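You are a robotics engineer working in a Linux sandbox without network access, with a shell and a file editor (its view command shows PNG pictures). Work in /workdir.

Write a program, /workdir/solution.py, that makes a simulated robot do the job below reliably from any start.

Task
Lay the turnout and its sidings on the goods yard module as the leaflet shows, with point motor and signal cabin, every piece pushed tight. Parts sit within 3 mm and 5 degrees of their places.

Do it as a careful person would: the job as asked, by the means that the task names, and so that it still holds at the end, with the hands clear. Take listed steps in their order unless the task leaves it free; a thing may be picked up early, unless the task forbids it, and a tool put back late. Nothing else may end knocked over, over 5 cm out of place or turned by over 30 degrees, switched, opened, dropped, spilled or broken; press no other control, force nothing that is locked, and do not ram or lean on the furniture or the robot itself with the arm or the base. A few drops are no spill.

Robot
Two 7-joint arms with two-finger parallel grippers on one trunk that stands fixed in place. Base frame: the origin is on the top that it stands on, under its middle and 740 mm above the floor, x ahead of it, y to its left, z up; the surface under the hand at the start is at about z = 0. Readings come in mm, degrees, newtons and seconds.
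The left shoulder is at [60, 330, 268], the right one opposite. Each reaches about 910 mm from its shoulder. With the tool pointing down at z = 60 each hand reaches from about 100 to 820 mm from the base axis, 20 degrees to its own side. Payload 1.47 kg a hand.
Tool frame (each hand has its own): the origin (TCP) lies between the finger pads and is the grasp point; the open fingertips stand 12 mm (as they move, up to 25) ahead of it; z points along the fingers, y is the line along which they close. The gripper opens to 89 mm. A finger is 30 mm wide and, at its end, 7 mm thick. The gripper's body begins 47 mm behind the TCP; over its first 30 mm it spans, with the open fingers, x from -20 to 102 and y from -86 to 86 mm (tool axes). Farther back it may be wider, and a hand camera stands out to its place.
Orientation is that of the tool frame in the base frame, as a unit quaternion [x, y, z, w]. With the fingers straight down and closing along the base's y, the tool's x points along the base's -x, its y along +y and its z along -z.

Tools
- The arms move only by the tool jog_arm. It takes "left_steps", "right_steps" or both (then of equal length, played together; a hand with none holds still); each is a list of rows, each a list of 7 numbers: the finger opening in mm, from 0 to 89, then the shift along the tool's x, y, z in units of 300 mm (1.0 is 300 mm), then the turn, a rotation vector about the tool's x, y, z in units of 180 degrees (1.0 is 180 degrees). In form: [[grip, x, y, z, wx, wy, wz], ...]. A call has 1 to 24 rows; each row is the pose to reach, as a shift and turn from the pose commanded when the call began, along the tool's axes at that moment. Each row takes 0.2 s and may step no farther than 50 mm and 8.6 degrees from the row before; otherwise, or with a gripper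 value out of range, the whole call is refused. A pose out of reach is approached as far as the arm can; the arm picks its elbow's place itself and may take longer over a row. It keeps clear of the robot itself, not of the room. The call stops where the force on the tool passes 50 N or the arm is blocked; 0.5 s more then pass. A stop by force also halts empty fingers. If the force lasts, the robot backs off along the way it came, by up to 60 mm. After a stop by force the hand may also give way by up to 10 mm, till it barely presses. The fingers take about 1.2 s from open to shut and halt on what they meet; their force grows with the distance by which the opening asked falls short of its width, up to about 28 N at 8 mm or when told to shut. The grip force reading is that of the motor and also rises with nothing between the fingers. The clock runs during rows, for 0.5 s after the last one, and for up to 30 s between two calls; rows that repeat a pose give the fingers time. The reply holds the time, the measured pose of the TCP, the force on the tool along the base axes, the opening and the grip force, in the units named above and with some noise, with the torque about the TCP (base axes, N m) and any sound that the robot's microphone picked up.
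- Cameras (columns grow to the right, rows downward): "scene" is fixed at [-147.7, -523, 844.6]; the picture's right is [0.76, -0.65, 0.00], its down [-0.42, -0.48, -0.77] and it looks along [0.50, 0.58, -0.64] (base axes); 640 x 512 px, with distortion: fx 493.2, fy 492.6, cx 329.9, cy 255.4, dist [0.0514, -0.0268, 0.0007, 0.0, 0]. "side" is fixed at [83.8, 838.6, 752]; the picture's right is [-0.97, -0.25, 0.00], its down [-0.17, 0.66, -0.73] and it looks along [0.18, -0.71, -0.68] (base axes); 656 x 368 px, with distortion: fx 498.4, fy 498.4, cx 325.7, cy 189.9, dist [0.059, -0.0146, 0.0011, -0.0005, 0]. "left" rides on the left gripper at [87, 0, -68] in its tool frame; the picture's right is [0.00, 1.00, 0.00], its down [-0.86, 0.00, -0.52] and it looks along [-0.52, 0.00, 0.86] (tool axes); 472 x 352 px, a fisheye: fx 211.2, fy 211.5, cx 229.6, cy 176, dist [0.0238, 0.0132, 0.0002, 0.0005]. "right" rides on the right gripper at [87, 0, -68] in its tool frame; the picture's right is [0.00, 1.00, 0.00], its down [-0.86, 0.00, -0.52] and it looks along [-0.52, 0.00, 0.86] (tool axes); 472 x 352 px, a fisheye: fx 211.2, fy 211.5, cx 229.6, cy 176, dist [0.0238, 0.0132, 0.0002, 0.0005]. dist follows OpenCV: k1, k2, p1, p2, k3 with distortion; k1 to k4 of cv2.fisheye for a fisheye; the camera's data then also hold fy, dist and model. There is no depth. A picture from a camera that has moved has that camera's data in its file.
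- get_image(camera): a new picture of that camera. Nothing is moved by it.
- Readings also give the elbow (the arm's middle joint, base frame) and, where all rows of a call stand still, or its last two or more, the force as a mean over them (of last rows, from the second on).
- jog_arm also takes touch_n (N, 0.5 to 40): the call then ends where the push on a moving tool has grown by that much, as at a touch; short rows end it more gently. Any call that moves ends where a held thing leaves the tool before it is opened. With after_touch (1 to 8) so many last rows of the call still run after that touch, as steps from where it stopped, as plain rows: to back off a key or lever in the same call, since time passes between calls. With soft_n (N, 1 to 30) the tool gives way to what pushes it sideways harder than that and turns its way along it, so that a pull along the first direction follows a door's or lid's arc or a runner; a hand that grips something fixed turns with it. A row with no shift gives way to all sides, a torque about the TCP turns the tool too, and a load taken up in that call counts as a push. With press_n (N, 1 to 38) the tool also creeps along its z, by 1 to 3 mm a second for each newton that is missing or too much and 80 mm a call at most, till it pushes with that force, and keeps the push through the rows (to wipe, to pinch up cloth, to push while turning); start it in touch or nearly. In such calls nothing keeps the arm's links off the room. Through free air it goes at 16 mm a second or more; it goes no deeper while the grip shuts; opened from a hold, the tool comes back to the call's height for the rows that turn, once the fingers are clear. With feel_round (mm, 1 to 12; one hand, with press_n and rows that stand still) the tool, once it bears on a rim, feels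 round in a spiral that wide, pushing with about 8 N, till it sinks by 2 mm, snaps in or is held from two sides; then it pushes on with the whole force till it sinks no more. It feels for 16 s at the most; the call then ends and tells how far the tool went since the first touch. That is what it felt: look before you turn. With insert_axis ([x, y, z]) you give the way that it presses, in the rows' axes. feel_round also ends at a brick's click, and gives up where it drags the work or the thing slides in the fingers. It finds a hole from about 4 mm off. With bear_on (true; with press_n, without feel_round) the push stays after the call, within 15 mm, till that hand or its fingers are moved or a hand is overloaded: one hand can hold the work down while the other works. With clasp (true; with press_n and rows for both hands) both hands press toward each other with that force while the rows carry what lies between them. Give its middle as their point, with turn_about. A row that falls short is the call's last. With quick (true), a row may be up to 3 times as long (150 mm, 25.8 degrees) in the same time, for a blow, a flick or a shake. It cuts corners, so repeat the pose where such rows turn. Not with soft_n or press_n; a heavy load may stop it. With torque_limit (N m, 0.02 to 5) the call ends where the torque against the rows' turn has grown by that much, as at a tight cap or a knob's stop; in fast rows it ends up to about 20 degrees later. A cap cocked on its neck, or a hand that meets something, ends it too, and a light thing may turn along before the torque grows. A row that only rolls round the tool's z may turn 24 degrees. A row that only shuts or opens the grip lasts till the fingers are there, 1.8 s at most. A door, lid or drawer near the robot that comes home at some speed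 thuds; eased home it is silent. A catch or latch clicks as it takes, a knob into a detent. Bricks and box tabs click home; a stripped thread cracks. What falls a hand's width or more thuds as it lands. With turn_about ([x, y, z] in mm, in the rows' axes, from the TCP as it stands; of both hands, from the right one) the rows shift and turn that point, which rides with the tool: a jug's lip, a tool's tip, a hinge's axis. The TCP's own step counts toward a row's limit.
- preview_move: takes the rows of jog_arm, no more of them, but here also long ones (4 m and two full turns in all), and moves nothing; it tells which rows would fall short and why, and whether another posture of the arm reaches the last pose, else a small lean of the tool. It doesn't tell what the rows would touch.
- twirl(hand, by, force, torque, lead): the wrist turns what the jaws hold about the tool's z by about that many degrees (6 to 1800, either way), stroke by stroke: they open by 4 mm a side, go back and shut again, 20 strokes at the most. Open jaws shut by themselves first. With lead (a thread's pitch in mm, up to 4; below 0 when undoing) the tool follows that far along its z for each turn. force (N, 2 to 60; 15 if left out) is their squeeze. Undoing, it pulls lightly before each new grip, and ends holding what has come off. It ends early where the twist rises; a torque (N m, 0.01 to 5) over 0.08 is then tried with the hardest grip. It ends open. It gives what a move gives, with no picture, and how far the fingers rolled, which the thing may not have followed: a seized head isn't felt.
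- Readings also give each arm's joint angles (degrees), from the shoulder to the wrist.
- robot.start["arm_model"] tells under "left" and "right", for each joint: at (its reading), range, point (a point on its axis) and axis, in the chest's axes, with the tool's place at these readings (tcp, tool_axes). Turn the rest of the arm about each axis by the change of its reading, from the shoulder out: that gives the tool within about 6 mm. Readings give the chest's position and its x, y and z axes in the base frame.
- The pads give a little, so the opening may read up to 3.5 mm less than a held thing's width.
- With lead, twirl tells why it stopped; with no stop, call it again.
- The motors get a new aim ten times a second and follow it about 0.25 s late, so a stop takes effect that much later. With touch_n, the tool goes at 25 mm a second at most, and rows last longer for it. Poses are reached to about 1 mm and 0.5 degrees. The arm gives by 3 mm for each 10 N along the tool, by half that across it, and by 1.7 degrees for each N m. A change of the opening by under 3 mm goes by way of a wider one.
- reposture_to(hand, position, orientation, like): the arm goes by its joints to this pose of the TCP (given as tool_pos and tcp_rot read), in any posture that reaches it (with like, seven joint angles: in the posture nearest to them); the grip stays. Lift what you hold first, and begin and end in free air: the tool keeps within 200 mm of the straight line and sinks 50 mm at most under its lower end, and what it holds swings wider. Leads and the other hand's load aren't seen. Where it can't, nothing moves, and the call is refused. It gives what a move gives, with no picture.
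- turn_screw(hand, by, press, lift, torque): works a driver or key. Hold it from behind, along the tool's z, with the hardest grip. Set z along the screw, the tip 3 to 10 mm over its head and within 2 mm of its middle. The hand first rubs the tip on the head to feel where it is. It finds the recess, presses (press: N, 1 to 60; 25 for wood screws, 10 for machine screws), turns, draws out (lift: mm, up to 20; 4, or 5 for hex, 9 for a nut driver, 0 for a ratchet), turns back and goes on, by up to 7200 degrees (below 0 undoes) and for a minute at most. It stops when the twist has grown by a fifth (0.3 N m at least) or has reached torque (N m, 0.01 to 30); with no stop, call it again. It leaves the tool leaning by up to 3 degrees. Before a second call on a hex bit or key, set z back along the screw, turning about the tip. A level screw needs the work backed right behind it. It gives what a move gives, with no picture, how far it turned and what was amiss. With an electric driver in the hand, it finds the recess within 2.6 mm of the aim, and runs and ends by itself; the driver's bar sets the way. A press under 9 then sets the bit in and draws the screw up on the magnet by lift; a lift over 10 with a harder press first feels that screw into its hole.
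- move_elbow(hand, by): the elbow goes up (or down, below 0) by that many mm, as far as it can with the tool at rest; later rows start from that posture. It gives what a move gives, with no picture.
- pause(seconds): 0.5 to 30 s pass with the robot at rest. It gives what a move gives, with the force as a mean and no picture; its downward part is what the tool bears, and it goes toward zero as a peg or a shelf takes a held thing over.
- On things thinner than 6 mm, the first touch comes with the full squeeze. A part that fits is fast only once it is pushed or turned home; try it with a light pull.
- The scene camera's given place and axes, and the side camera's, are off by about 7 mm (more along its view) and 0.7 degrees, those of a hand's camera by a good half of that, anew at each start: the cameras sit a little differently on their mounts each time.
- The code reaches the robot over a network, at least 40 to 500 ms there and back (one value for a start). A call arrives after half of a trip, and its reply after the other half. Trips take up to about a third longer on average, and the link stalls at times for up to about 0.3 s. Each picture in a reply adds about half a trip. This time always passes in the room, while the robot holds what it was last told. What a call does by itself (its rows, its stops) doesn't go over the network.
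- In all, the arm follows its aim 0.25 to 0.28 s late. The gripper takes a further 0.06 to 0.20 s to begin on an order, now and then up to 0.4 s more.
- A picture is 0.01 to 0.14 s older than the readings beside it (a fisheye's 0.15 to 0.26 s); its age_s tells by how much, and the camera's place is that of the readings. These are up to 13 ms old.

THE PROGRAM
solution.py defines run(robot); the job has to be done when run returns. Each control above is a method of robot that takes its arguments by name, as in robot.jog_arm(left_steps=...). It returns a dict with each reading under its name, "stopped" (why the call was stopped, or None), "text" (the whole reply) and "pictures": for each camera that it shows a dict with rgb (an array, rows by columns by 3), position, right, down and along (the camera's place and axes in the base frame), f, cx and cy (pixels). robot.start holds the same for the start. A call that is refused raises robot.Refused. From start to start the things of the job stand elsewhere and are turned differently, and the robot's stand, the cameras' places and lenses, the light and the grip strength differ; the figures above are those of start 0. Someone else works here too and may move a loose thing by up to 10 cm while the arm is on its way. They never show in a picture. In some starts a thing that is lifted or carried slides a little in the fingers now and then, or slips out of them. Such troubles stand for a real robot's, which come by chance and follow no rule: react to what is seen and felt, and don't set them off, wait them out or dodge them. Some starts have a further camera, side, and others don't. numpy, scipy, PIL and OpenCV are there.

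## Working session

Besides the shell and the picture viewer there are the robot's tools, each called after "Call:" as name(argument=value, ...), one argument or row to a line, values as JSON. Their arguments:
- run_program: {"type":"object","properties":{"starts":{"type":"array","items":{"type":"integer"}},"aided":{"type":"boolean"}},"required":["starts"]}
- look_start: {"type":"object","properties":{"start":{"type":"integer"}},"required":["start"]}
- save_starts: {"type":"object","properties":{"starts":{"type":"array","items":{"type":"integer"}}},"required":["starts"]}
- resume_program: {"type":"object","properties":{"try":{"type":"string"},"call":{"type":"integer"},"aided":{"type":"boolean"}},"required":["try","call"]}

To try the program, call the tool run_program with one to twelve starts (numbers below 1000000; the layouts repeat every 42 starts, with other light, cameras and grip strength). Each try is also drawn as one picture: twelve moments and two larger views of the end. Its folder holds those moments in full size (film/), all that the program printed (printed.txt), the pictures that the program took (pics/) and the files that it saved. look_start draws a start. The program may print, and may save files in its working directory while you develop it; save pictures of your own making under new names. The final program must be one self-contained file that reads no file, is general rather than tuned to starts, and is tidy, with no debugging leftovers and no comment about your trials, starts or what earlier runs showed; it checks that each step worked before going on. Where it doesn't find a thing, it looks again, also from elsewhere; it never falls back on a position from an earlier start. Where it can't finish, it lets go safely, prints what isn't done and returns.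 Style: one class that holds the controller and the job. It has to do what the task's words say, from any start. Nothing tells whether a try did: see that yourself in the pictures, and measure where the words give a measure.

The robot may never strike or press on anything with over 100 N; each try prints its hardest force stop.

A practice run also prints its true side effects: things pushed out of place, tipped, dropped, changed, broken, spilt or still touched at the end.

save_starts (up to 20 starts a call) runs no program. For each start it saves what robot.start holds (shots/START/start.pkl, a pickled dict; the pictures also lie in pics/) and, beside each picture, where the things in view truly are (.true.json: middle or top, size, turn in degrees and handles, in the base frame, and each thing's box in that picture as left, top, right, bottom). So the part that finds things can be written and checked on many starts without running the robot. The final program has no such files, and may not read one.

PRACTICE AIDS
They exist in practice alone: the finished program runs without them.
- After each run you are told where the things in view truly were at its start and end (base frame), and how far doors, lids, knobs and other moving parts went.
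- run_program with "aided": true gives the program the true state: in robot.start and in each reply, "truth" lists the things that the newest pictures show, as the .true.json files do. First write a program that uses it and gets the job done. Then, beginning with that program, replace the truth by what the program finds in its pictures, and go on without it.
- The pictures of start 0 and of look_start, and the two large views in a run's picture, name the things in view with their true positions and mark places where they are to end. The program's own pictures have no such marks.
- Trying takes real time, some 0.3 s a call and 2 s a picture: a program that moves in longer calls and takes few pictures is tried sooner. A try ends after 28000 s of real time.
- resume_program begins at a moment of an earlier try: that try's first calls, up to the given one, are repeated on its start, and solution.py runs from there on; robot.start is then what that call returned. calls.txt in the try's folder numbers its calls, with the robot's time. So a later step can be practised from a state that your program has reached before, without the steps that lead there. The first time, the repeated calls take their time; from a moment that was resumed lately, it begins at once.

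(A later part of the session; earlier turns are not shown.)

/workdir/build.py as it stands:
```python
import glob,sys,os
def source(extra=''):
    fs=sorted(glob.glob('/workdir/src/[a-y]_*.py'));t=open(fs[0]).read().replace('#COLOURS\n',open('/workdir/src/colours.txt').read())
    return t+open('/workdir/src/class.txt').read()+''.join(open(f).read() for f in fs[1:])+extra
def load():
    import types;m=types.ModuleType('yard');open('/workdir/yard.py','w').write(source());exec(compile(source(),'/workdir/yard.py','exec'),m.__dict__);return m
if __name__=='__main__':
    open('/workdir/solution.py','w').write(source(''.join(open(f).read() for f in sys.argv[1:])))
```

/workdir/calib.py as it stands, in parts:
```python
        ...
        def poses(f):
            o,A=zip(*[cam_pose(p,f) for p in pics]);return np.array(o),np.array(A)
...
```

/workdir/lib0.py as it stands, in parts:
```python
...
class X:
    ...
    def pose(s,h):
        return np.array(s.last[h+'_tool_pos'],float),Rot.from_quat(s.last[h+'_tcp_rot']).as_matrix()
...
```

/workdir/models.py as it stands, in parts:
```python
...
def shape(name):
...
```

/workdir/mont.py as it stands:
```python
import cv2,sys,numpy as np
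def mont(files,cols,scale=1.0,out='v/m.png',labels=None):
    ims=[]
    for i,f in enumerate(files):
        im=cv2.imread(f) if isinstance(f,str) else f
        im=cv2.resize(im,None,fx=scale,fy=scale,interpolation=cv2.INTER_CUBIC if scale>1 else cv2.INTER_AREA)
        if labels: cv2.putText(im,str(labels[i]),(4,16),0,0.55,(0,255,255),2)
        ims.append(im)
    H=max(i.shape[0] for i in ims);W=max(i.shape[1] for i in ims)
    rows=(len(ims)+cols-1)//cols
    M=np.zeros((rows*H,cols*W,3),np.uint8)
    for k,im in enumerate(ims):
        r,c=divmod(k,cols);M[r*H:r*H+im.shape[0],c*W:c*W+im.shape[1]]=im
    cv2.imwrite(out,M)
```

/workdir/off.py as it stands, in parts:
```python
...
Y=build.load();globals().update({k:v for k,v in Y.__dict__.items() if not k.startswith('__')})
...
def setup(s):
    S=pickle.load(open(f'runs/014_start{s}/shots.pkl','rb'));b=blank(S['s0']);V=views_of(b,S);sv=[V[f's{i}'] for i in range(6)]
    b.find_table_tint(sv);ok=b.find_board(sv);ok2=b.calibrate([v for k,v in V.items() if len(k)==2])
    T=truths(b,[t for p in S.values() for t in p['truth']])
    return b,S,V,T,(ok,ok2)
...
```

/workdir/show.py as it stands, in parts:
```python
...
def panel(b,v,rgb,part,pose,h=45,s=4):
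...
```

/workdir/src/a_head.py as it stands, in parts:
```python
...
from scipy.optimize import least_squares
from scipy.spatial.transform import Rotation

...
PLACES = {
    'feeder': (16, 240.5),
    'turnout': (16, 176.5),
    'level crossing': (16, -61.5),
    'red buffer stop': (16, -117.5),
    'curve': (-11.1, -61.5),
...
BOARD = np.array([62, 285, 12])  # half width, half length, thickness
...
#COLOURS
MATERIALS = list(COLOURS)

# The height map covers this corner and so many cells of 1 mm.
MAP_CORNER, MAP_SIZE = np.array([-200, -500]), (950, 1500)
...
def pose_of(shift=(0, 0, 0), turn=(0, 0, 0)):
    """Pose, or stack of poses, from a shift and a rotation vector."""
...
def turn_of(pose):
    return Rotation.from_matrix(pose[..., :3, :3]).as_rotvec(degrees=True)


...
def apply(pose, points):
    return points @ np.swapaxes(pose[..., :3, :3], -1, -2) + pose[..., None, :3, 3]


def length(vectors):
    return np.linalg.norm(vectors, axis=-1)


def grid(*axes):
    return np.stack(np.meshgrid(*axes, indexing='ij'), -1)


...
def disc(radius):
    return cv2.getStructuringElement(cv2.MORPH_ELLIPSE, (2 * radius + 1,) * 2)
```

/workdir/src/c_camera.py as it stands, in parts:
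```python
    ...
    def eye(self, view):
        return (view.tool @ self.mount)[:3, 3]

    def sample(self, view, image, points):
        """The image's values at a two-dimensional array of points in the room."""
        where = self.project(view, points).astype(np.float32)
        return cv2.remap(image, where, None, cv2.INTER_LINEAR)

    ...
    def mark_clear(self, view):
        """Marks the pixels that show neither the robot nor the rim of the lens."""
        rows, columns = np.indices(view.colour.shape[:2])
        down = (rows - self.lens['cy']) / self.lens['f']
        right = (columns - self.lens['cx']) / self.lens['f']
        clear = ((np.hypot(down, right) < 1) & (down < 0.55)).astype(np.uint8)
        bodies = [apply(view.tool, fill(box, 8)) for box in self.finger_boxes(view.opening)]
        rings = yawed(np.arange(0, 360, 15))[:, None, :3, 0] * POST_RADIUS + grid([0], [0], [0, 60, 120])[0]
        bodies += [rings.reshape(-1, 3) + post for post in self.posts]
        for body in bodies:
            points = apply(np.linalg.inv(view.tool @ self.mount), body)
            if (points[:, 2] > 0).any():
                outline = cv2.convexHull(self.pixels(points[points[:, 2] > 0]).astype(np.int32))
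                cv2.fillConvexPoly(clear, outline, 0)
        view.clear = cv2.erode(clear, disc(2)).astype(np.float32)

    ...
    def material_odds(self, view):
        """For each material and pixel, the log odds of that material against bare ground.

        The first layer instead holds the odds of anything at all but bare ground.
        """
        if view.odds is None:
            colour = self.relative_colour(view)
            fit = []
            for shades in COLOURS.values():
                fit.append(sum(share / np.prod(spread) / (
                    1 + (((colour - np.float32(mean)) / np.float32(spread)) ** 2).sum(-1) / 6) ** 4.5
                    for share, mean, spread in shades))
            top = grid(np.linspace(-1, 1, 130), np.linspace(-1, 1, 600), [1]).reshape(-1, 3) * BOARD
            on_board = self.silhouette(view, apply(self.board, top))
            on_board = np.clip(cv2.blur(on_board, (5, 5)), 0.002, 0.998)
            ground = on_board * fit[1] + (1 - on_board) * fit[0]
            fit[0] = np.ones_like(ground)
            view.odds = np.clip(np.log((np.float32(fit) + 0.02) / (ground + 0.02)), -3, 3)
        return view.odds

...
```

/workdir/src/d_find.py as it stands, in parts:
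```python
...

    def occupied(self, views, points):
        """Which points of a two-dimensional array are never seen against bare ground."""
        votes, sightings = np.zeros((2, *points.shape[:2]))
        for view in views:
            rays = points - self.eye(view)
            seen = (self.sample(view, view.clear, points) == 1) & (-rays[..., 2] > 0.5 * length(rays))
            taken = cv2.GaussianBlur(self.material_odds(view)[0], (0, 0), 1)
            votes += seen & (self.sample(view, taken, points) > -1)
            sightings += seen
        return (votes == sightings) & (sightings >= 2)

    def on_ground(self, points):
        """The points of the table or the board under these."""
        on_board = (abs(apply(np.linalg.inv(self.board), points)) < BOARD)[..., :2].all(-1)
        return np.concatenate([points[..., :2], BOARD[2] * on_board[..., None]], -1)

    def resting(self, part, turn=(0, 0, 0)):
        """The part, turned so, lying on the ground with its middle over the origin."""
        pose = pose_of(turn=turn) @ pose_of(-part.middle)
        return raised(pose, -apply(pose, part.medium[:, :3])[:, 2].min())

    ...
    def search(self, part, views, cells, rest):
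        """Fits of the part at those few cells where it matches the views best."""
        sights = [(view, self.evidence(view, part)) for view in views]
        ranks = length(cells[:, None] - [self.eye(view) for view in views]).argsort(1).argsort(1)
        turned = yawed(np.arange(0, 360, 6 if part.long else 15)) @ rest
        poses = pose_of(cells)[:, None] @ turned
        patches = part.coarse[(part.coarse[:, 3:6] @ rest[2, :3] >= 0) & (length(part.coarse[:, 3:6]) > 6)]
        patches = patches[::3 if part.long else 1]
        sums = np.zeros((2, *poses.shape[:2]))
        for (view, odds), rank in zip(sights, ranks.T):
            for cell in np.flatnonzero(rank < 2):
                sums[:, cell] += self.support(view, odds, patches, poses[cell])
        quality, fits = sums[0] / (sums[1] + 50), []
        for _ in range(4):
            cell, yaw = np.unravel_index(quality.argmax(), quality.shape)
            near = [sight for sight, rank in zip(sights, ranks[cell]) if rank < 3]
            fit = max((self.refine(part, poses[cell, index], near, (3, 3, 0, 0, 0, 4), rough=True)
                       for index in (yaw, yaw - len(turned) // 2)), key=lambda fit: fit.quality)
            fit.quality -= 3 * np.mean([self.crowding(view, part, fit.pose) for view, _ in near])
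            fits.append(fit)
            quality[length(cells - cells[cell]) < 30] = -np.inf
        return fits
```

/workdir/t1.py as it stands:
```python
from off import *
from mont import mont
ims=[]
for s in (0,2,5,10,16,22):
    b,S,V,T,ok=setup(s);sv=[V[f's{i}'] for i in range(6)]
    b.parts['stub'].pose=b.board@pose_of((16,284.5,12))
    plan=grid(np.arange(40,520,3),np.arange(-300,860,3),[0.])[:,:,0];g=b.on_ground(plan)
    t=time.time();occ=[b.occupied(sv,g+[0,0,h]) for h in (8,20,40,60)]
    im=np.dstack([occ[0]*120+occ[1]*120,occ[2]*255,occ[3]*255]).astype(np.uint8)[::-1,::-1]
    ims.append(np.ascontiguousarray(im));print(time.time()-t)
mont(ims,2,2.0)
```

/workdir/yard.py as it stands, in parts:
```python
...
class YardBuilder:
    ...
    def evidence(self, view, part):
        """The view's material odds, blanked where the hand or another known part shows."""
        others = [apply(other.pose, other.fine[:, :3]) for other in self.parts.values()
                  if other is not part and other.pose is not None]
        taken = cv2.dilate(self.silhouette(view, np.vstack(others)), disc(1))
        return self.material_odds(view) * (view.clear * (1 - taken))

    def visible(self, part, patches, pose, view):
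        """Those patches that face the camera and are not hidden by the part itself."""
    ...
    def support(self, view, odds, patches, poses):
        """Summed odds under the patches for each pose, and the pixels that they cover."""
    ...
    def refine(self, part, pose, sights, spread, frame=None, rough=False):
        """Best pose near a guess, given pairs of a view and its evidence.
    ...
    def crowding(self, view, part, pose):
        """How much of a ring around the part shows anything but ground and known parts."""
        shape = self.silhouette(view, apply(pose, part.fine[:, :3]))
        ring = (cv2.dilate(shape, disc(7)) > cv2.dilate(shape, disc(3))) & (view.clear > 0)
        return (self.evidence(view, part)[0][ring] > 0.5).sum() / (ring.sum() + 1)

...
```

View /workdir/v/m.png

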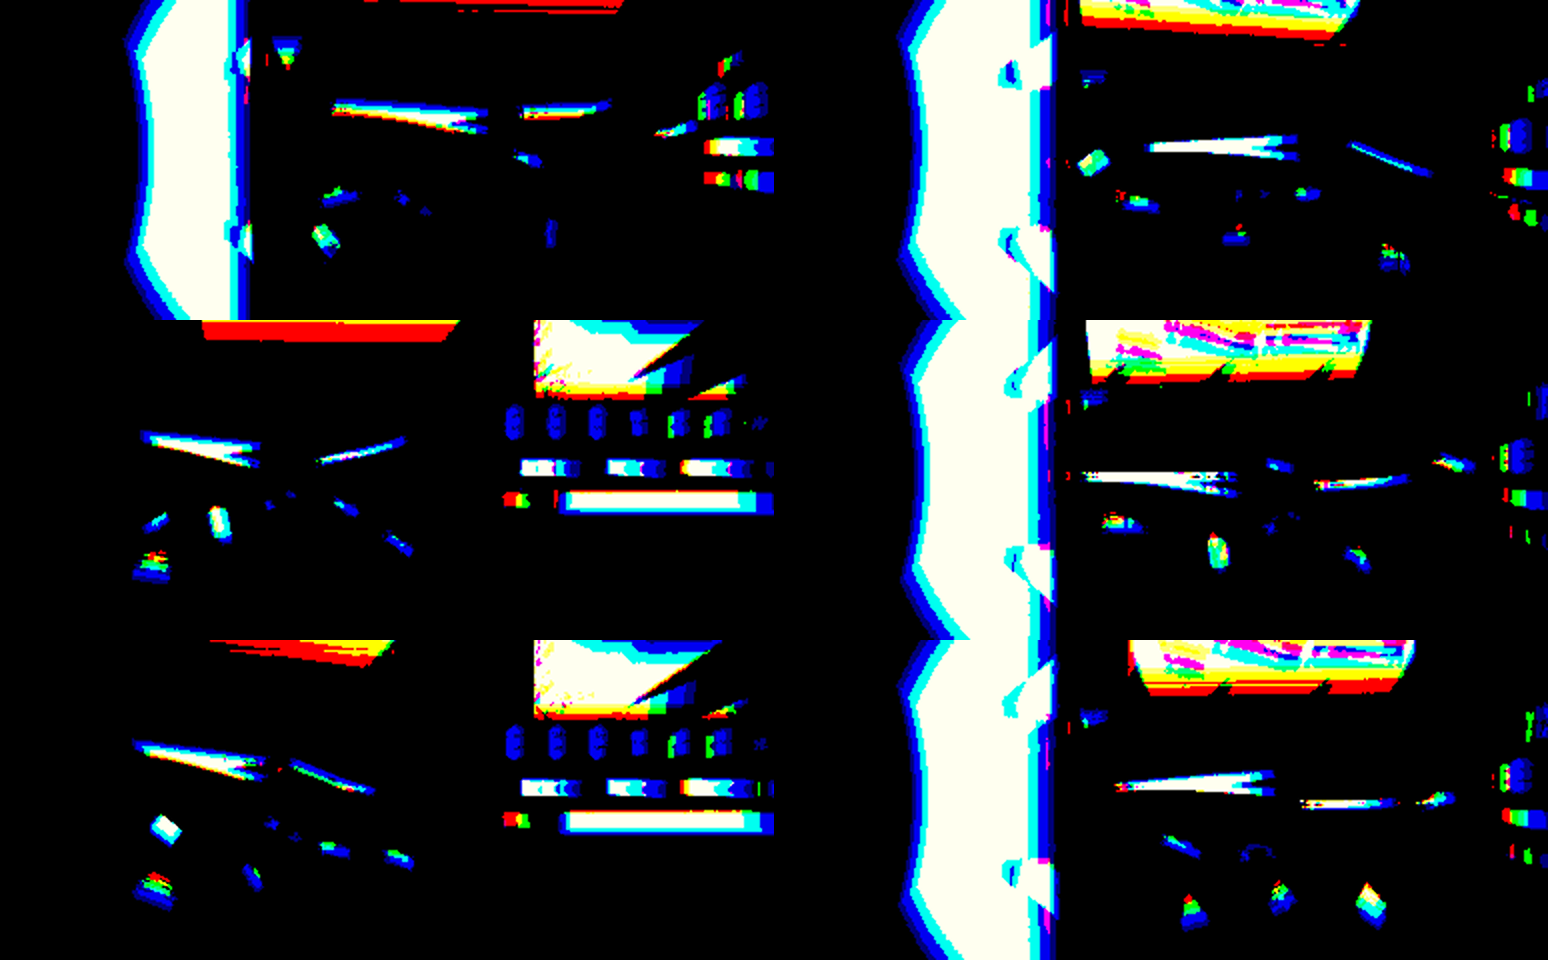

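```bash
cd /workdir && python - <<'E'
p='src/c_camera.py';t=open(p).read()
t=t.replace("fit[0] = np.ones_like(ground)","fit[0] = np.full_like(ground, 60)")
open(p,'w').write(t)
p='src/d_find.py';t=open(p).read()
a=t.index("    def occupied");b=t.index("    def on_ground")
t=t[:a]+'''    def occupied(self, views, points):
        """For a two-dimensional array of points, the share of views that show no bare ground there."""
        votes, weights = np.zeros((2, *points.shape[:2]))
        for view in views:
            rays = points - self.eye(view)
            weight = self.sample(view, view.clear, points) * (rays[..., 2] / length(rays)) ** 4
            taken = cv2.blur(np.float32(self.material_odds(view)[0] > 0), (3, 3))
            votes += weight * self.sample(view, taken, points)
            weights += weight
        return np.float32(votes / (weights + 0.02))

'''+t[b:]
open(p,'w').write(t)
E
sed -i 's/occ=\[b.occupied(sv,g+\[0,0,h\]) for h in (8,20,40,60)\]/occ=[cv2.blur(b.occupied(sv,g+[0,0,h]),(3,3))>0.65 for h in (8,20,40,60)]/' t1.py && python t1.py
```

```text
2.6400253772735596
1.7230279445648193
1.7437512874603271
1.7507426738739014
1.5817198753356934
1.7687187194824219
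```

View /workdir/v/m.png

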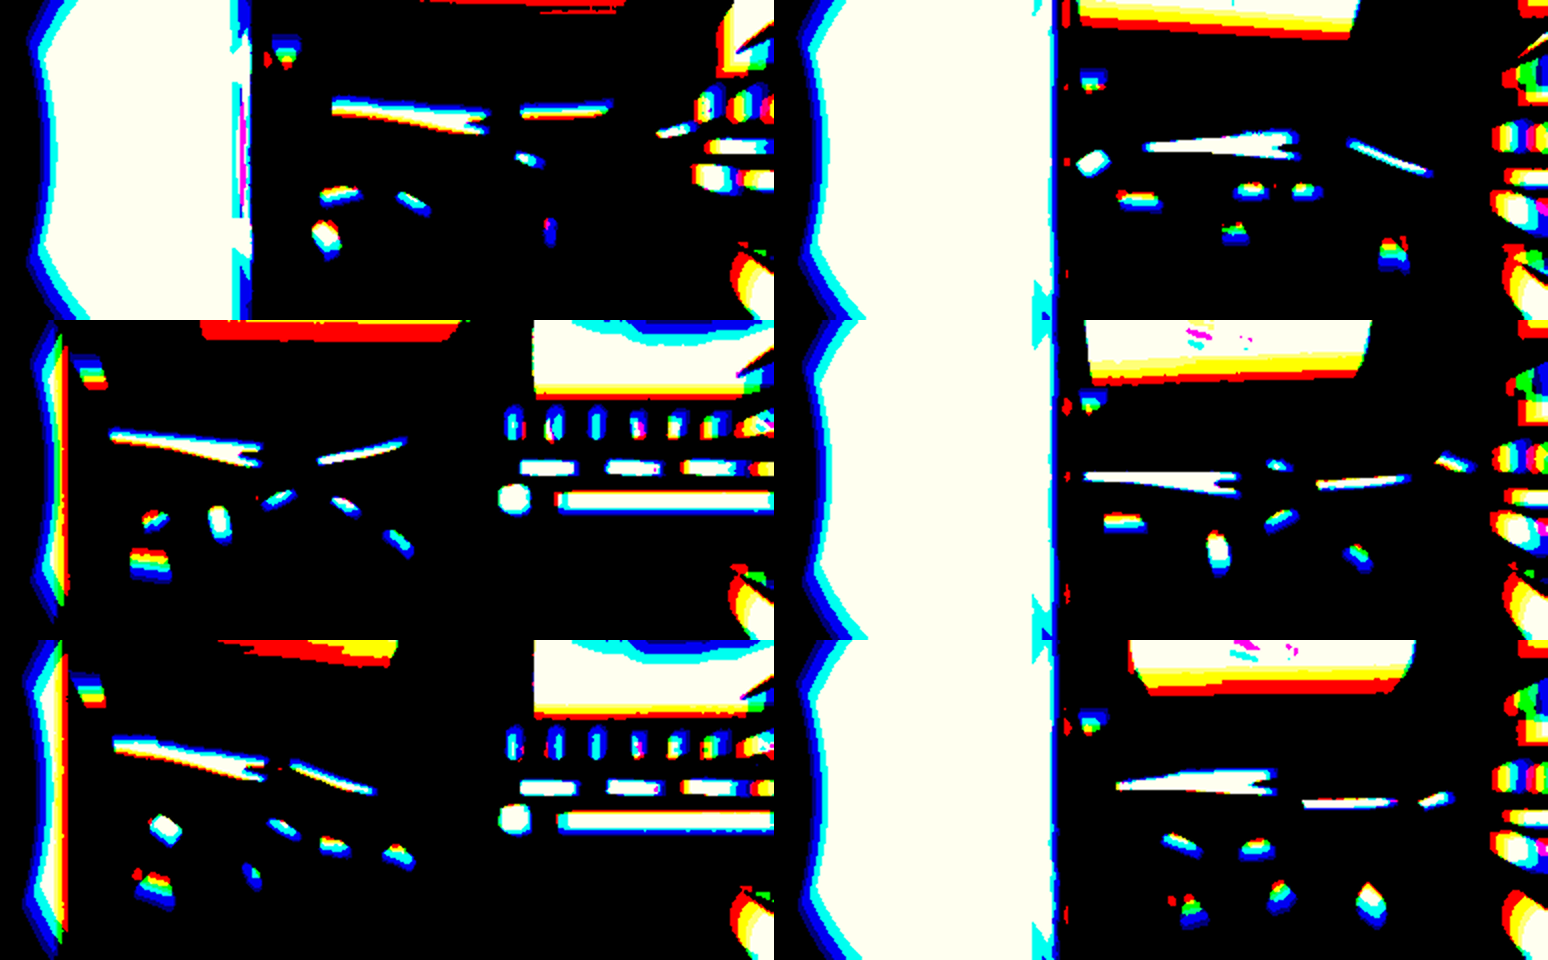

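```bash
cd /workdir && cat >> src/d_find.py <<'E'

    def find_parts(self, views, rests=((0, 0, 0),)):
        """Finds the loose parts in a survey, surest first, and maps the other things about."""
        plan = self.on_ground(grid(np.arange(20, 540, 3), np.arange(-330, 900, 3), [0])[:, :, 0])
        taken = cv2.blur(self.occupied(views, plan + (0, 0, 8)), (3, 3))
        loose = [part for part in self.parts.values() if not part.seated]
        for part in loose:
            part.pose = None
        across, along, _ = np.moveaxis(apply(np.linalg.inv(self.board), plan), -1, 0)
        wide = cv2.morphologyEx(taken, cv2.MORPH_OPEN, disc(14))
        cells = plan[(taken > 0.5) & (wide < 0.5) & (across < BOARD[0]) & (abs(along) < 400)
                     & (np.indices(taken.shape).sum(0) % 2 == 0)]
        for group in (True, False):
            cells = cells[self.gap_to_parts(cells) > 5]
            fits = [(fit, part) for part in loose if part.long == group and len(cells)
                    for rest in rests for fit in self.search(part, views, cells, self.resting(part, rest))]
            for fit, part in sorted(fits, key=lambda pair: -pair[0].quality * len(pair[1].fine) ** 0.5):
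                if (part.pose is None and fit.quality > 0.5
                        and self.gap_to_parts(apply(fit.pose, part.middle))[0] > 5):
                    part.pose = fit.pose
        self.clutter = plan[taken > 0.65]
        self.clutter = self.clutter[self.gap_to_parts(self.clutter) > 12]

    def gap_to_parts(self, points, without=None):
        """How far each point is from the nearest known part, seen from above."""
        known = [apply(part.pose, part.medium[:, :3]) for part in self.parts.values()
                 if part.pose is not None and part is not without]
        return cKDTree(np.vstack(known)[:, :2]).query(points[..., :2])[0]
E
sed -i 's/^from scipy.spatial.transform import Rotation/from scipy.spatial import cKDTree\nfrom scipy.spatial.transform import Rotation/' src/a_head.py
cat > t2.py <<'E'
from off import *
for s in (0,2,5,10,16,22):
    b,S,V,T,ok=setup(s);sv=[V[f's{i}'] for i in range(6)]
    b.parts['stub'].pose=b.board@pose_of((16,284.5,12));b.parts['stub'].seated=True
    o=b.search;L=[]
    def srch(part,views,cells,rest):
        F=o(part,views,cells,rest);n=part.name
        L.append('%s[%d] '%(n[:3],len(cells))+' '.join('%.1f%s'%(f.quality,next((m[:2] for m in T if length(apply(f.pose,part.middle)-apply(T[m],b.parts[m].middle))[0]<(15 if m==n else 60 if b.parts[m].long else 30)),'??')) for f in F));return F
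    b.search=srch
    t=time.time();b.find_parts(sv);print(s,round(time.time()-t,1),' | '.join(L));out=[]
    for n in T:
        p=b.parts[n]
        if p.pose is None: out.append(n+' NONE');continue
        d=np.linalg.inv(T[n])@p.pose;out.append('%s %.1f %.1f %.0f'%(n[:3],*(apply(d,p.middle)[0]-p.middle)[:2],turn_of(d)[2]))
    print('    ',' | '.join(out))
E
python t2.py
```

```text
0 25.6 tur[1220] 2.2tu 1.7?? 1.7?? 2.1tu | cur[1220] 1.3tu 1.2tu 1.3tu 1.8?? | fee[803] 1.0si 2.2fe 1.2cu 1.3cu | lev[803] 1.0le 1.2?? 1.9fe 0.7si | red[803] 1.0si 1.8fe 0.9cu 0.9cu | con[803] 1.1si 2.1co 1.8?? 1.7fe | poi[803] 1.3si 2.2?? 2.6po 1.4cu | sig[803] 1.9si 1.3si -0.4?? -0.6??
     fee -0.1 0.0 -0 | tur 0.5 0.2 0 | lev 260.7 -383.2 -169 | red 106.6 -49.0 24 | curve NONE | con 1.9 -2.1 0 | poi 0.9 0.7 0 | sig 0.6 -2.3 -0
2 31.1 tur[1332] 2.2tu 2.2tu 2.2tu 2.3tu | cur[1332] 1.5tu 1.5tu 1.5tu 1.7tu | fee[914] 2.2fe 1.4?? 1.3cu 1.6cu | lev[914] 2.2le 1.4?? 2.0fe 0.6?? | red[914] 1.9fe 0.6si 2.0re 1.1cu | con[914] 0.6si 1.7fe 1.8?? 2.2co | poi[914] 0.5si 2.3?? 1.4?? 2.5po | sig[914] 1.0si 0.2?? 0.1?? 0.2??
     fee 0.8 -0.1 -0 | tur 3.3 5.2 0 | lev -0.0 0.1 -0 | red 0.7 0.0 -1 | curve NONE | con -0.2 0.4 -2 | poi -1.3 0.3 1 | sig -0.2 0.6 180
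5 44.6 tur[1799] 1.9tu 1.7tu 1.8tu -0.4?? | cur[1799] 1.2tu 1.7tu 1.2tu 1.7tu | fee[1438] 1.2fe 0.5?? 0.6?? 1.5cu | lev[1438] 2.3le 0.1?? 0.6?? 1.0fe | red[1438] 0.1si 0.8fe -0.1?? 0.5co | con[1438] 0.2si 0.8co 0.6?? -0.1?? | poi[1438] 0.1si 1.4po 0.4?? 1.0?? | sig[1438] 1.0si -0.5?? 0.4?? -0.4??
     fee 245.3 -312.2 25 | tur -0.3 0.9 0 | lev -0.3 -0.2 -0 | red -231.3 215.0 -158 | curve NONE | con 0.7 -0.2 -2 | poi 0.2 -0.4 -3 | sig -0.4 0.2 180
10 35.2 tur[1267] 2.2tu 1.3?? 1.1?? 2.2tu | cur[1267] 1.3tu 2.0tu 1.4tu 2.1cu | fee[766] 2.3fe 1.3?? 0.8?? 0.5le | lev[766] 1.1le 1.0?? 1.9fe 0.9?? | red[766] 2.3re 1.7fe 1.8?? 1.3si | con[766] 1.6fe 1.4si 1.3?? 1.8?? | poi[766] 2.3?? 1.1po 1.1si 1.9?? | sig[766] 2.8si 0.7?? 0.1?? 0.1??
     fee 0.3 -0.2 -0 | tur 0.8 0.7 -0 | lev 0.4 0.7 180 | red 0.6 -0.1 -0 | cur 0.1 1.8 1 | con 46.5 -82.4 -77 | poi 114.5 431.7 82 | sig 0.5 -0.4 0
16 45.6 tur[2211] 1.8tu 1.8tu 1.8tu 1.0?? | cur[2211] 1.1tu 1.1tu 1.3tu 1.0tu | fee[1816] 1.0fe 1.6cu 0.8?? 0.8?? | lev[1816] 0.9le 0.9?? 0.7?? 0.3?? | red[1816] 0.4si 0.6fe 0.5?? 0.6co | con[1816] 0.9co 0.6si 0.5?? 0.9?? | poi[1816] 0.6si 1.5?? 0.4?? 1.6?? | sig[1816] 1.1si 0.2?? 0.4?? 0.5??
     fee 265.6 -216.3 3 | tur 1.0 -1.7 -0 | lev 0.2 -1.6 178 | red -105.3 265.5 170 | curve NONE | con 1.0 -1.2 -2 | poi -72.6 458.3 -57 | sig -2.2 0.7 180
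22 29.3 tur[1359] 2.4tu 2.4tu 2.3tu 1.6?? | cur[1359] 1.4tu 1.4tu 1.4tu 1.3tu | fee[927] 1.8cu 1.6cu 1.6cu 1.3?? | lev[927] 1.1le 1.4?? 1.2cu 0.6fe | red[927] 1.6cu 1.4cu 0.6fe 1.9re | con[927] 1.6si 1.2cu 1.4cu 2.2co | poi[927] 1.6si 2.3?? 1.8?? 2.6po | sig[927] 2.7si 0.5?? 0.5?? 0.0??
     fee 141.1 -178.9 -158 | tur 2.8 1.2 -0 | lev -37.0 -404.2 160 | red 1.2 -0.1 -1 | curve NONE | con 1.2 -0.5 -1 | poi -0.4 0.3 0 | sig -0.5 -0.6 1
```

```bash
cd /workdir && cat > t3.py <<'E'
from show import *
ims=[]
for s in (5,16):
    b,S,V,T,ok=setup(s);sv=[f's{i}' for i in range(6)]
    for n,P in T.items(): b.parts[n].pose=P
    for n in ('feeder','red buffer stop','point motor','level crossing'):
        part=b.parts[n];ks=sorted(sv,key=lambda k:length(b.eye(V[k])-part.pose[:3,3]))[:3]
        si=[(V[k],b.evidence(V[k],part)) for k in ks]
        f=b.refine(part,part.pose,si,(2,2,0,0,0,2),rough=True);g=b.refine(part,part.pose,si,(2,2,0,0,0,2))
        print(s,n,round(f.quality,2),round(g.quality,2),[round(b.crowding(V[k],part,f.pose),2) for k in ks],[np.round(b.support(v,e,b.visible(part,part.fine,g.pose,v),g.pose[None]),0).ravel().tolist() for v,e in si])
        ims+=[panel(b,V[k],S[k]['rgb'],part,g.pose,h=35,s=4) for k in ks]
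mont(ims,3,0.8)
E
python t3.py
```

```text
5 feeder 1.15 1.13 [np.float64(0.0), np.float64(0.0), np.float64(0.0)] [[1736.0, 744.0], [1517.0, 642.0], [-1182.0, 402.0]]
5 red buffer stop 2.18 2.08 [np.float64(0.0), np.float64(0.0), np.float64(0.0)] [[1295.0, 613.0], [948.0, 447.0], [1213.0, 552.0]]
5 point motor 1.37 1.37 [np.float64(0.0), np.float64(0.0), np.float64(0.0)] [[1038.0, 382.0], [757.0, 287.0], [-555.0, 185.0]]
5 level crossing 2.27 2.16 [np.float64(0.0), np.float64(0.0), np.float64(0.0)] [[1670.0, 735.0], [1352.0, 640.0], [1145.0, 504.0]]
16 feeder 1.02 1.0 [np.float64(0.0), np.float64(0.0), np.float64(0.0)] [[1603.0, 683.0], [1456.0, 630.0], [-1267.0, 422.0]]
16 red buffer stop 2.0 1.96 [np.float64(0.0), np.float64(0.0), np.float64(0.0)] [[1327.0, 593.0], [966.0, 439.0], [771.0, 482.0]]
16 point motor 2.63 2.55 [np.float64(0.0), np.float64(0.0), np.float64(0.0)] [[838.0, 301.0], [872.0, 319.0], [383.0, 150.0]]
16 level crossing 2.09 2.05 [np.float64(0.0), np.float64(0.0), np.float64(0.0)] [[1325.0, 605.0], [1532.0, 693.0], [750.0, 407.0]]
```

View /workdir/v/m.png

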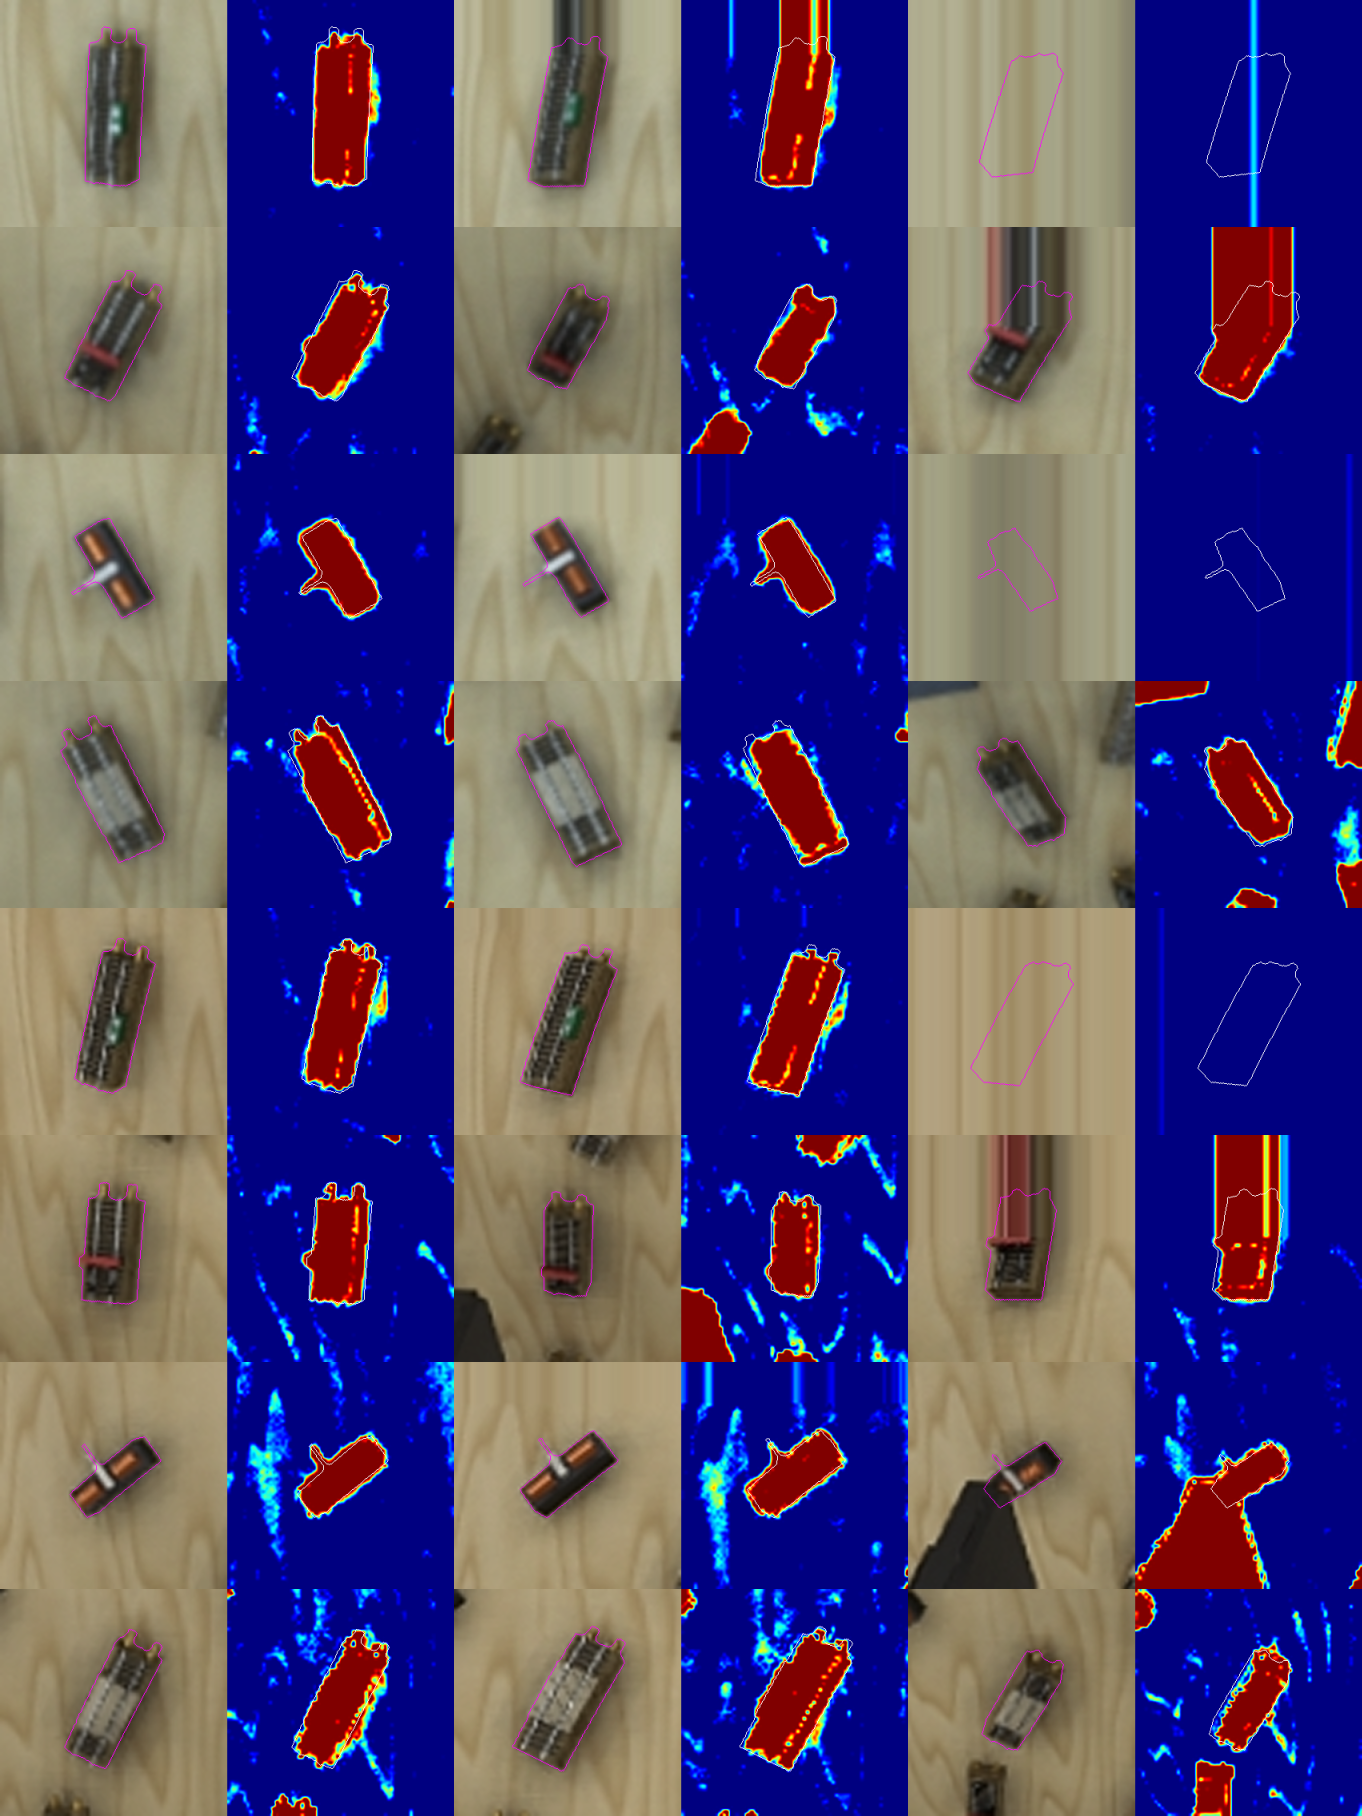

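```bash
cd /workdir && python - <<'E'
p='src/c_camera.py';t=open(p).read()
t=t.replace("view.clear = cv2.erode(clear, disc(2)).astype(np.float32)","view.clear = cv2.erode(clear, disc(2), borderValue=0).astype(np.float32)")
t=t.replace("(np.float32(fit) + 0.02) / (ground + 0.02)","(np.float32(fit) + FLOOR) / (ground + FLOOR)")
open(p,'w').write(t)
p='src/a_head.py';t=open(p).read()
t=t.replace("MATERIALS = list(COLOURS)\n","MATERIALS = list(COLOURS)\nFLOOR = 2  # a colour fit below this tells nothing\n")
open(p,'w').write(t)
p='src/d_find.py';t=open(p).read()
t=t.replace('''            for cell in np.flatnonzero(rank < 2):
                sums[:, cell] += self.support(view, odds, patches, poses[cell])
''','''            for batch in np.array_split(np.flatnonzero(rank < 3), 8) if (rank < 3).sum() else []:
                found = self.support(view, odds, patches, poses[batch].reshape(-1, 4, 4))
                sums[:, batch] += np.reshape(found, (2, -1, len(turned)))
''').replace("for batch in np.array_split(np.flatnonzero(rank < 3), 8) if (rank < 3).sum() else []:","near = np.flatnonzero(rank < 3)\n            for batch in (near[first:first + 20] for first in range(0, len(near), 20)):")
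t=t.replace('''        wide = cv2.morphologyEx(taken, cv2.MORPH_OPEN, disc(14))
        cells = plan[(taken > 0.5) & (wide < 0.5) & (across < BOARD[0]) & (abs(along) < 400)
                     & (np.indices(taken.shape).sum(0) % 2 == 0)]
        for group in (True, False):
            cells = cells[self.gap_to_parts(cells) > 5]
            fits = [(fit, part) for part in loose if part.long == group and len(cells)
''','''        depth = cv2.distanceTransform(np.uint8(taken > 0.5), cv2.DIST_L2, 3)
        ridge = (depth > 0) & (depth > cv2.dilate(depth, disc(2)) - 0.5) & (depth < 10)
        cells = plan[ridge & (across < BOARD[0]) & (abs(along) < 400)]
        for group in (['turnout'], ['curve'], PLACES):
            cells = cells[self.gap_to_parts(cells) > 5]
            fits = [(fit, part) for part in loose if part.name in group and part.pose is None and len(cells)
''')
open(p,'w').write(t)
E
cat > t2.py <<'E'
from off import *
import sys
Y.FLOOR=float(sys.argv[1])
for s in (0,2,5,10,16,22):
    b,S,V,T,ok=setup(s);sv=[V[f's{i}'] for i in range(6)]
    b.parts['stub'].pose=b.board@pose_of((16,284.5,12));b.parts['stub'].seated=True
    o=b.search;L=[]
    def srch(part,views,cells,rest):
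        F=o(part,views,cells,rest);n=part.name
        L.append('%s '%(n[:3])+' '.join('%.1f%s'%(f.quality,next((m[:2] for m in sorted(T,key=lambda m:b.parts[m].long) if length(apply(f.pose,part.middle)-apply(T[m],b.parts[m].middle))[0]<(15 if m==n else 60 if b.parts[m].long else 30)),'??')) for f in sorted(F,key=lambda f:-f.quality)[:3]));return F
    b.search=srch
    t=time.time();b.find_parts(sv);print(s,round(time.time()-t,1),' | '.join(L));out=[]
    for n in T:
        p=b.parts[n]
        if p.pose is None: out.append(n+' NONE');continue
        d=np.linalg.inv(T[n])@p.pose;out.append('%s %.1f %.1f %.0f'%(n[:3],*(apply(d,p.middle)[0]-p.middle)[:2],turn_of(d)[2]))
    print('    ',' | '.join(out))
E
export OMP_NUM_THREADS=1; (python t2.py 2 > /tmp/a & python t2.py 10 > /tmp/b; wait); cat /tmp/a /tmp/b
```

```text
0 10.6 tur 2.1tu 2.1tu 1.9tu | cur 1.7cu 1.7cu 1.6cu | fee 2.1fe 1.3le 1.1?? | lev 2.2le 1.8fe 1.2?? | red 2.0re 1.9co 1.7fe | con 2.0co 1.5fe 1.4le | poi 2.3po 1.2re 1.0?? | sig 2.5si 0.1?? -0.7??
     fee -0.1 -0.5 -0 | tur 0.8 0.2 0 | lev 0.3 -0.8 -0 | red 1.6 -0.1 1 | cur 0.7 1.7 0 | con 1.9 -2.1 0 | poi 1.4 0.3 0 | sig 1.1 -1.1 -1
2 11.9 tur 2.2tu 2.2tu 2.2tu | cur 1.9cu 1.7cu 1.7cu | fee 2.1fe 1.2le 1.1?? | lev 2.2le 1.9fe 1.2?? | red 1.9re 1.9co 1.7fe | con 2.1co 1.5fe 1.5le | poi 2.3po 1.4re 1.3?? | sig 2.7si 0.2?? -0.1??
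     fee 0.5 0.2 0 | tur 3.3 3.8 0 | lev 0.0 -0.2 -0 | red 0.7 0.1 -0 | cur 1.3 2.6 0 | con -0.2 0.5 -2 | poi -1.1 0.2 1 | sig -0.1 0.6 180
5 12.9 tur 2.0tu 2.0tu 1.5?? | cur 1.9cu 1.4?? 1.4?? | fee 2.1fe 1.2?? 1.2?? | lev 2.3le 1.9fe 1.3?? | red 2.1re 1.9fe 1.8co | con 2.4co 1.6?? 1.4fe | poi 2.5po 1.2re 0.8fe | sig 2.6si -0.1?? -0.3??
     fee 1.4 0.7 -0 | tur 0.2 0.7 0 | lev -0.3 -0.2 -0 | red 0.5 0.0 -1 | cur 0.2 2.7 0 | con 0.8 -0.1 -2 | poi -0.1 -0.3 0 | sig 0.2 -0.1 0
10 9.3 tur 2.0tu 1.9tu 1.4?? | cur 2.0cu 2.0cu 1.5?? | fee 2.2fe 1.4le 1.0?? | lev 2.2le 1.6fe 1.2?? | red 2.1re 1.8co 1.8fe | con 2.0co 1.5le 1.4fe | poi 2.4po 1.3?? 1.2re | sig 2.7si 0.2?? -0.3??
     fee 0.3 -0.3 -0 | tur 0.6 0.1 -0 | lev 0.4 0.7 180 | red 0.5 -0.2 -0 | cur 0.1 1.5 1 | con 1.8 -1.2 2 | poi -0.3 -0.1 1 | sig 0.6 -0.2 0
16 17.0 tur 2.0tu 1.8?? 1.8?? | cur 1.8cu 1.5?? 1.5?? | fee 2.1fe 1.4?? 1.4?? | lev 2.2le 1.8fe 1.1?? | red 1.9co 1.8fe 1.3?? | con 2.3co 1.3?? 1.2?? | poi 2.3po 0.7fe 0.5si | sig 2.6si 0.1?? 0.0??
     fee 2.0 -1.0 0 | tur 1.6 -1.2 -0 | lev 0.4 -1.4 179 | red 42.7 445.7 97 | cur 0.4 -0.8 1 | con 1.0 -1.2 -2 | poi 1.8 -1.2 1 | sig -1.8 0.5 -1
22 11.1 tur 2.3tu 2.3tu 2.2tu | cur 2.1cu 2.1cu 1.9cu | fee 2.1fe 1.4le 1.1co | lev 2.3le 1.8fe 1.1?? | red 2.1re 1.8co 1.8fe | con 2.2co 1.6fe 1.6le | poi 2.3po 1.3?? 1.2re | sig 2.6si 0.3?? -0.3??
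     fee 0.5 0.5 0 | tur 1.6 0.2 0 | lev 0.0 0.9 -179 | red 1.1 0.1 0 | cur 1.4 2.4 1 | con 1.4 -0.3 -1 | poi -0.6 0.1 1 | sig -0.8 -0.4 1
0 10.7 tur 2.1tu 2.1tu 1.8tu | cur 1.7cu 1.7cu 1.7cu | fee 2.0fe 1.3le 1.0?? | lev 2.2le 1.6fe 1.1?? | red 1.9re 1.7co 1.6fe | con 1.9co 1.4le 1.4fe | poi 1.9po 0.9re 0.5co | sig 2.4si 1.5si 0.0??
     fee -0.1 -0.2 -0 | tur 0.8 0.2 0 | lev 0.2 -0.5 0 | red 1.6 -0.1 1 | cur 1.3 2.8 0 | con 2.0 -2.1 1 | poi 1.5 0.3 -1 | sig 1.0 -1.2 -0
2 12.7 tur 2.2tu 2.2tu 2.2tu | cur 1.8cu 1.7cu 1.7cu | fee 1.9fe 1.2le 0.9?? | lev 2.2le 1.6fe 0.9?? | red 1.9co 1.8re 1.6le | con 2.1co 1.5le 1.4fe | poi 1.9po 0.9re 0.5fe | sig 2.6si 0.1?? 0.1??
     fee 0.6 0.2 0 | tur 2.7 1.2 -0 | lev -0.1 -0.1 -0 | red 0.7 0.1 -0 | cur 1.3 2.3 0 | con -0.2 0.5 -2 | poi -1.1 0.1 1 | sig 0.2 0.3 -0
5 13.4 tur 2.0tu 2.0tu 2.0tu | cur 1.9cu 1.7cu 0.6?? | fee 2.0fe 1.3le 1.0co | lev 2.3le 1.6fe 1.1co | red 1.9re 1.7co 1.7fe | con 2.3co 1.4?? 1.2fe | poi 2.0po 0.9re 0.6fe | sig 2.5si -0.2?? -0.4??
     fee 1.3 0.8 -0 | tur 0.2 1.0 -0 | lev -0.5 -0.1 -0 | red 0.5 0.2 -0 | cur 0.1 2.8 0 | con 0.9 -0.2 -1 | poi 0.0 -0.1 180 | sig 0.1 -0.3 0
10 12.4 tur 2.0tu 1.7tu 1.5?? | cur 2.0cu 2.0cu 2.0cu | fee 1.9fe 1.3le 0.9co | lev 2.2le 1.4fe 0.8?? | red 1.9re 1.7le 1.7fe | con 1.8co 1.4le 1.3re | poi 2.0po 0.8re 0.4fe | sig 2.5si 0.1?? -0.0??
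     fee 0.4 -0.4 -0 | tur 0.6 0.0 -0 | lev 0.5 0.6 -0 | red 0.5 -0.2 -0 | cur 0.3 0.7 0 | con 1.4 -1.1 1 | poi -0.1 -0.3 2 | sig 0.4 -0.2 -0
16 13.9 tur 1.9tu 1.5?? 1.1?? | cur 1.7cu 0.7?? 0.5?? | fee 1.9fe 1.3le 0.5?? | lev 2.1le 1.5fe 1.0co | red 1.8co 1.6fe 1.6le | con 2.2co 1.3le 0.8?? | poi 1.8po 0.7re 0.4fe | sig 2.5si -0.3?? -0.3??
     fee 2.2 -0.9 1 | tur 1.7 -1.6 -1 | lev 0.5 -1.5 179 | red 81.9 -261.6 151 | cur 0.4 -0.1 1 | con 1.1 -1.3 -2 | poi 1.9 -1.0 0 | sig -2.0 0.8 -1
22 13.2 tur 2.2tu 2.2tu 2.2tu | cur 2.1cu 2.0cu 1.8cu | fee 2.0fe 1.4le 1.0co | lev 2.2le 1.6fe 1.0co | red 1.9re 1.7le 1.7fe | con 2.0co 1.5le 1.5fe | poi 1.7po 0.9re 0.7fe | sig 2.4si 0.2?? 0.0??
     fee 0.5 0.3 0 | tur 1.1 0.4 0 | lev 0.2 0.8 -179 | red 1.1 -0.2 -0 | cur 1.3 2.6 1 | con 1.5 -0.2 -0 | poi -0.7 -0.0 1 | sig -0.9 -0.3 1
```

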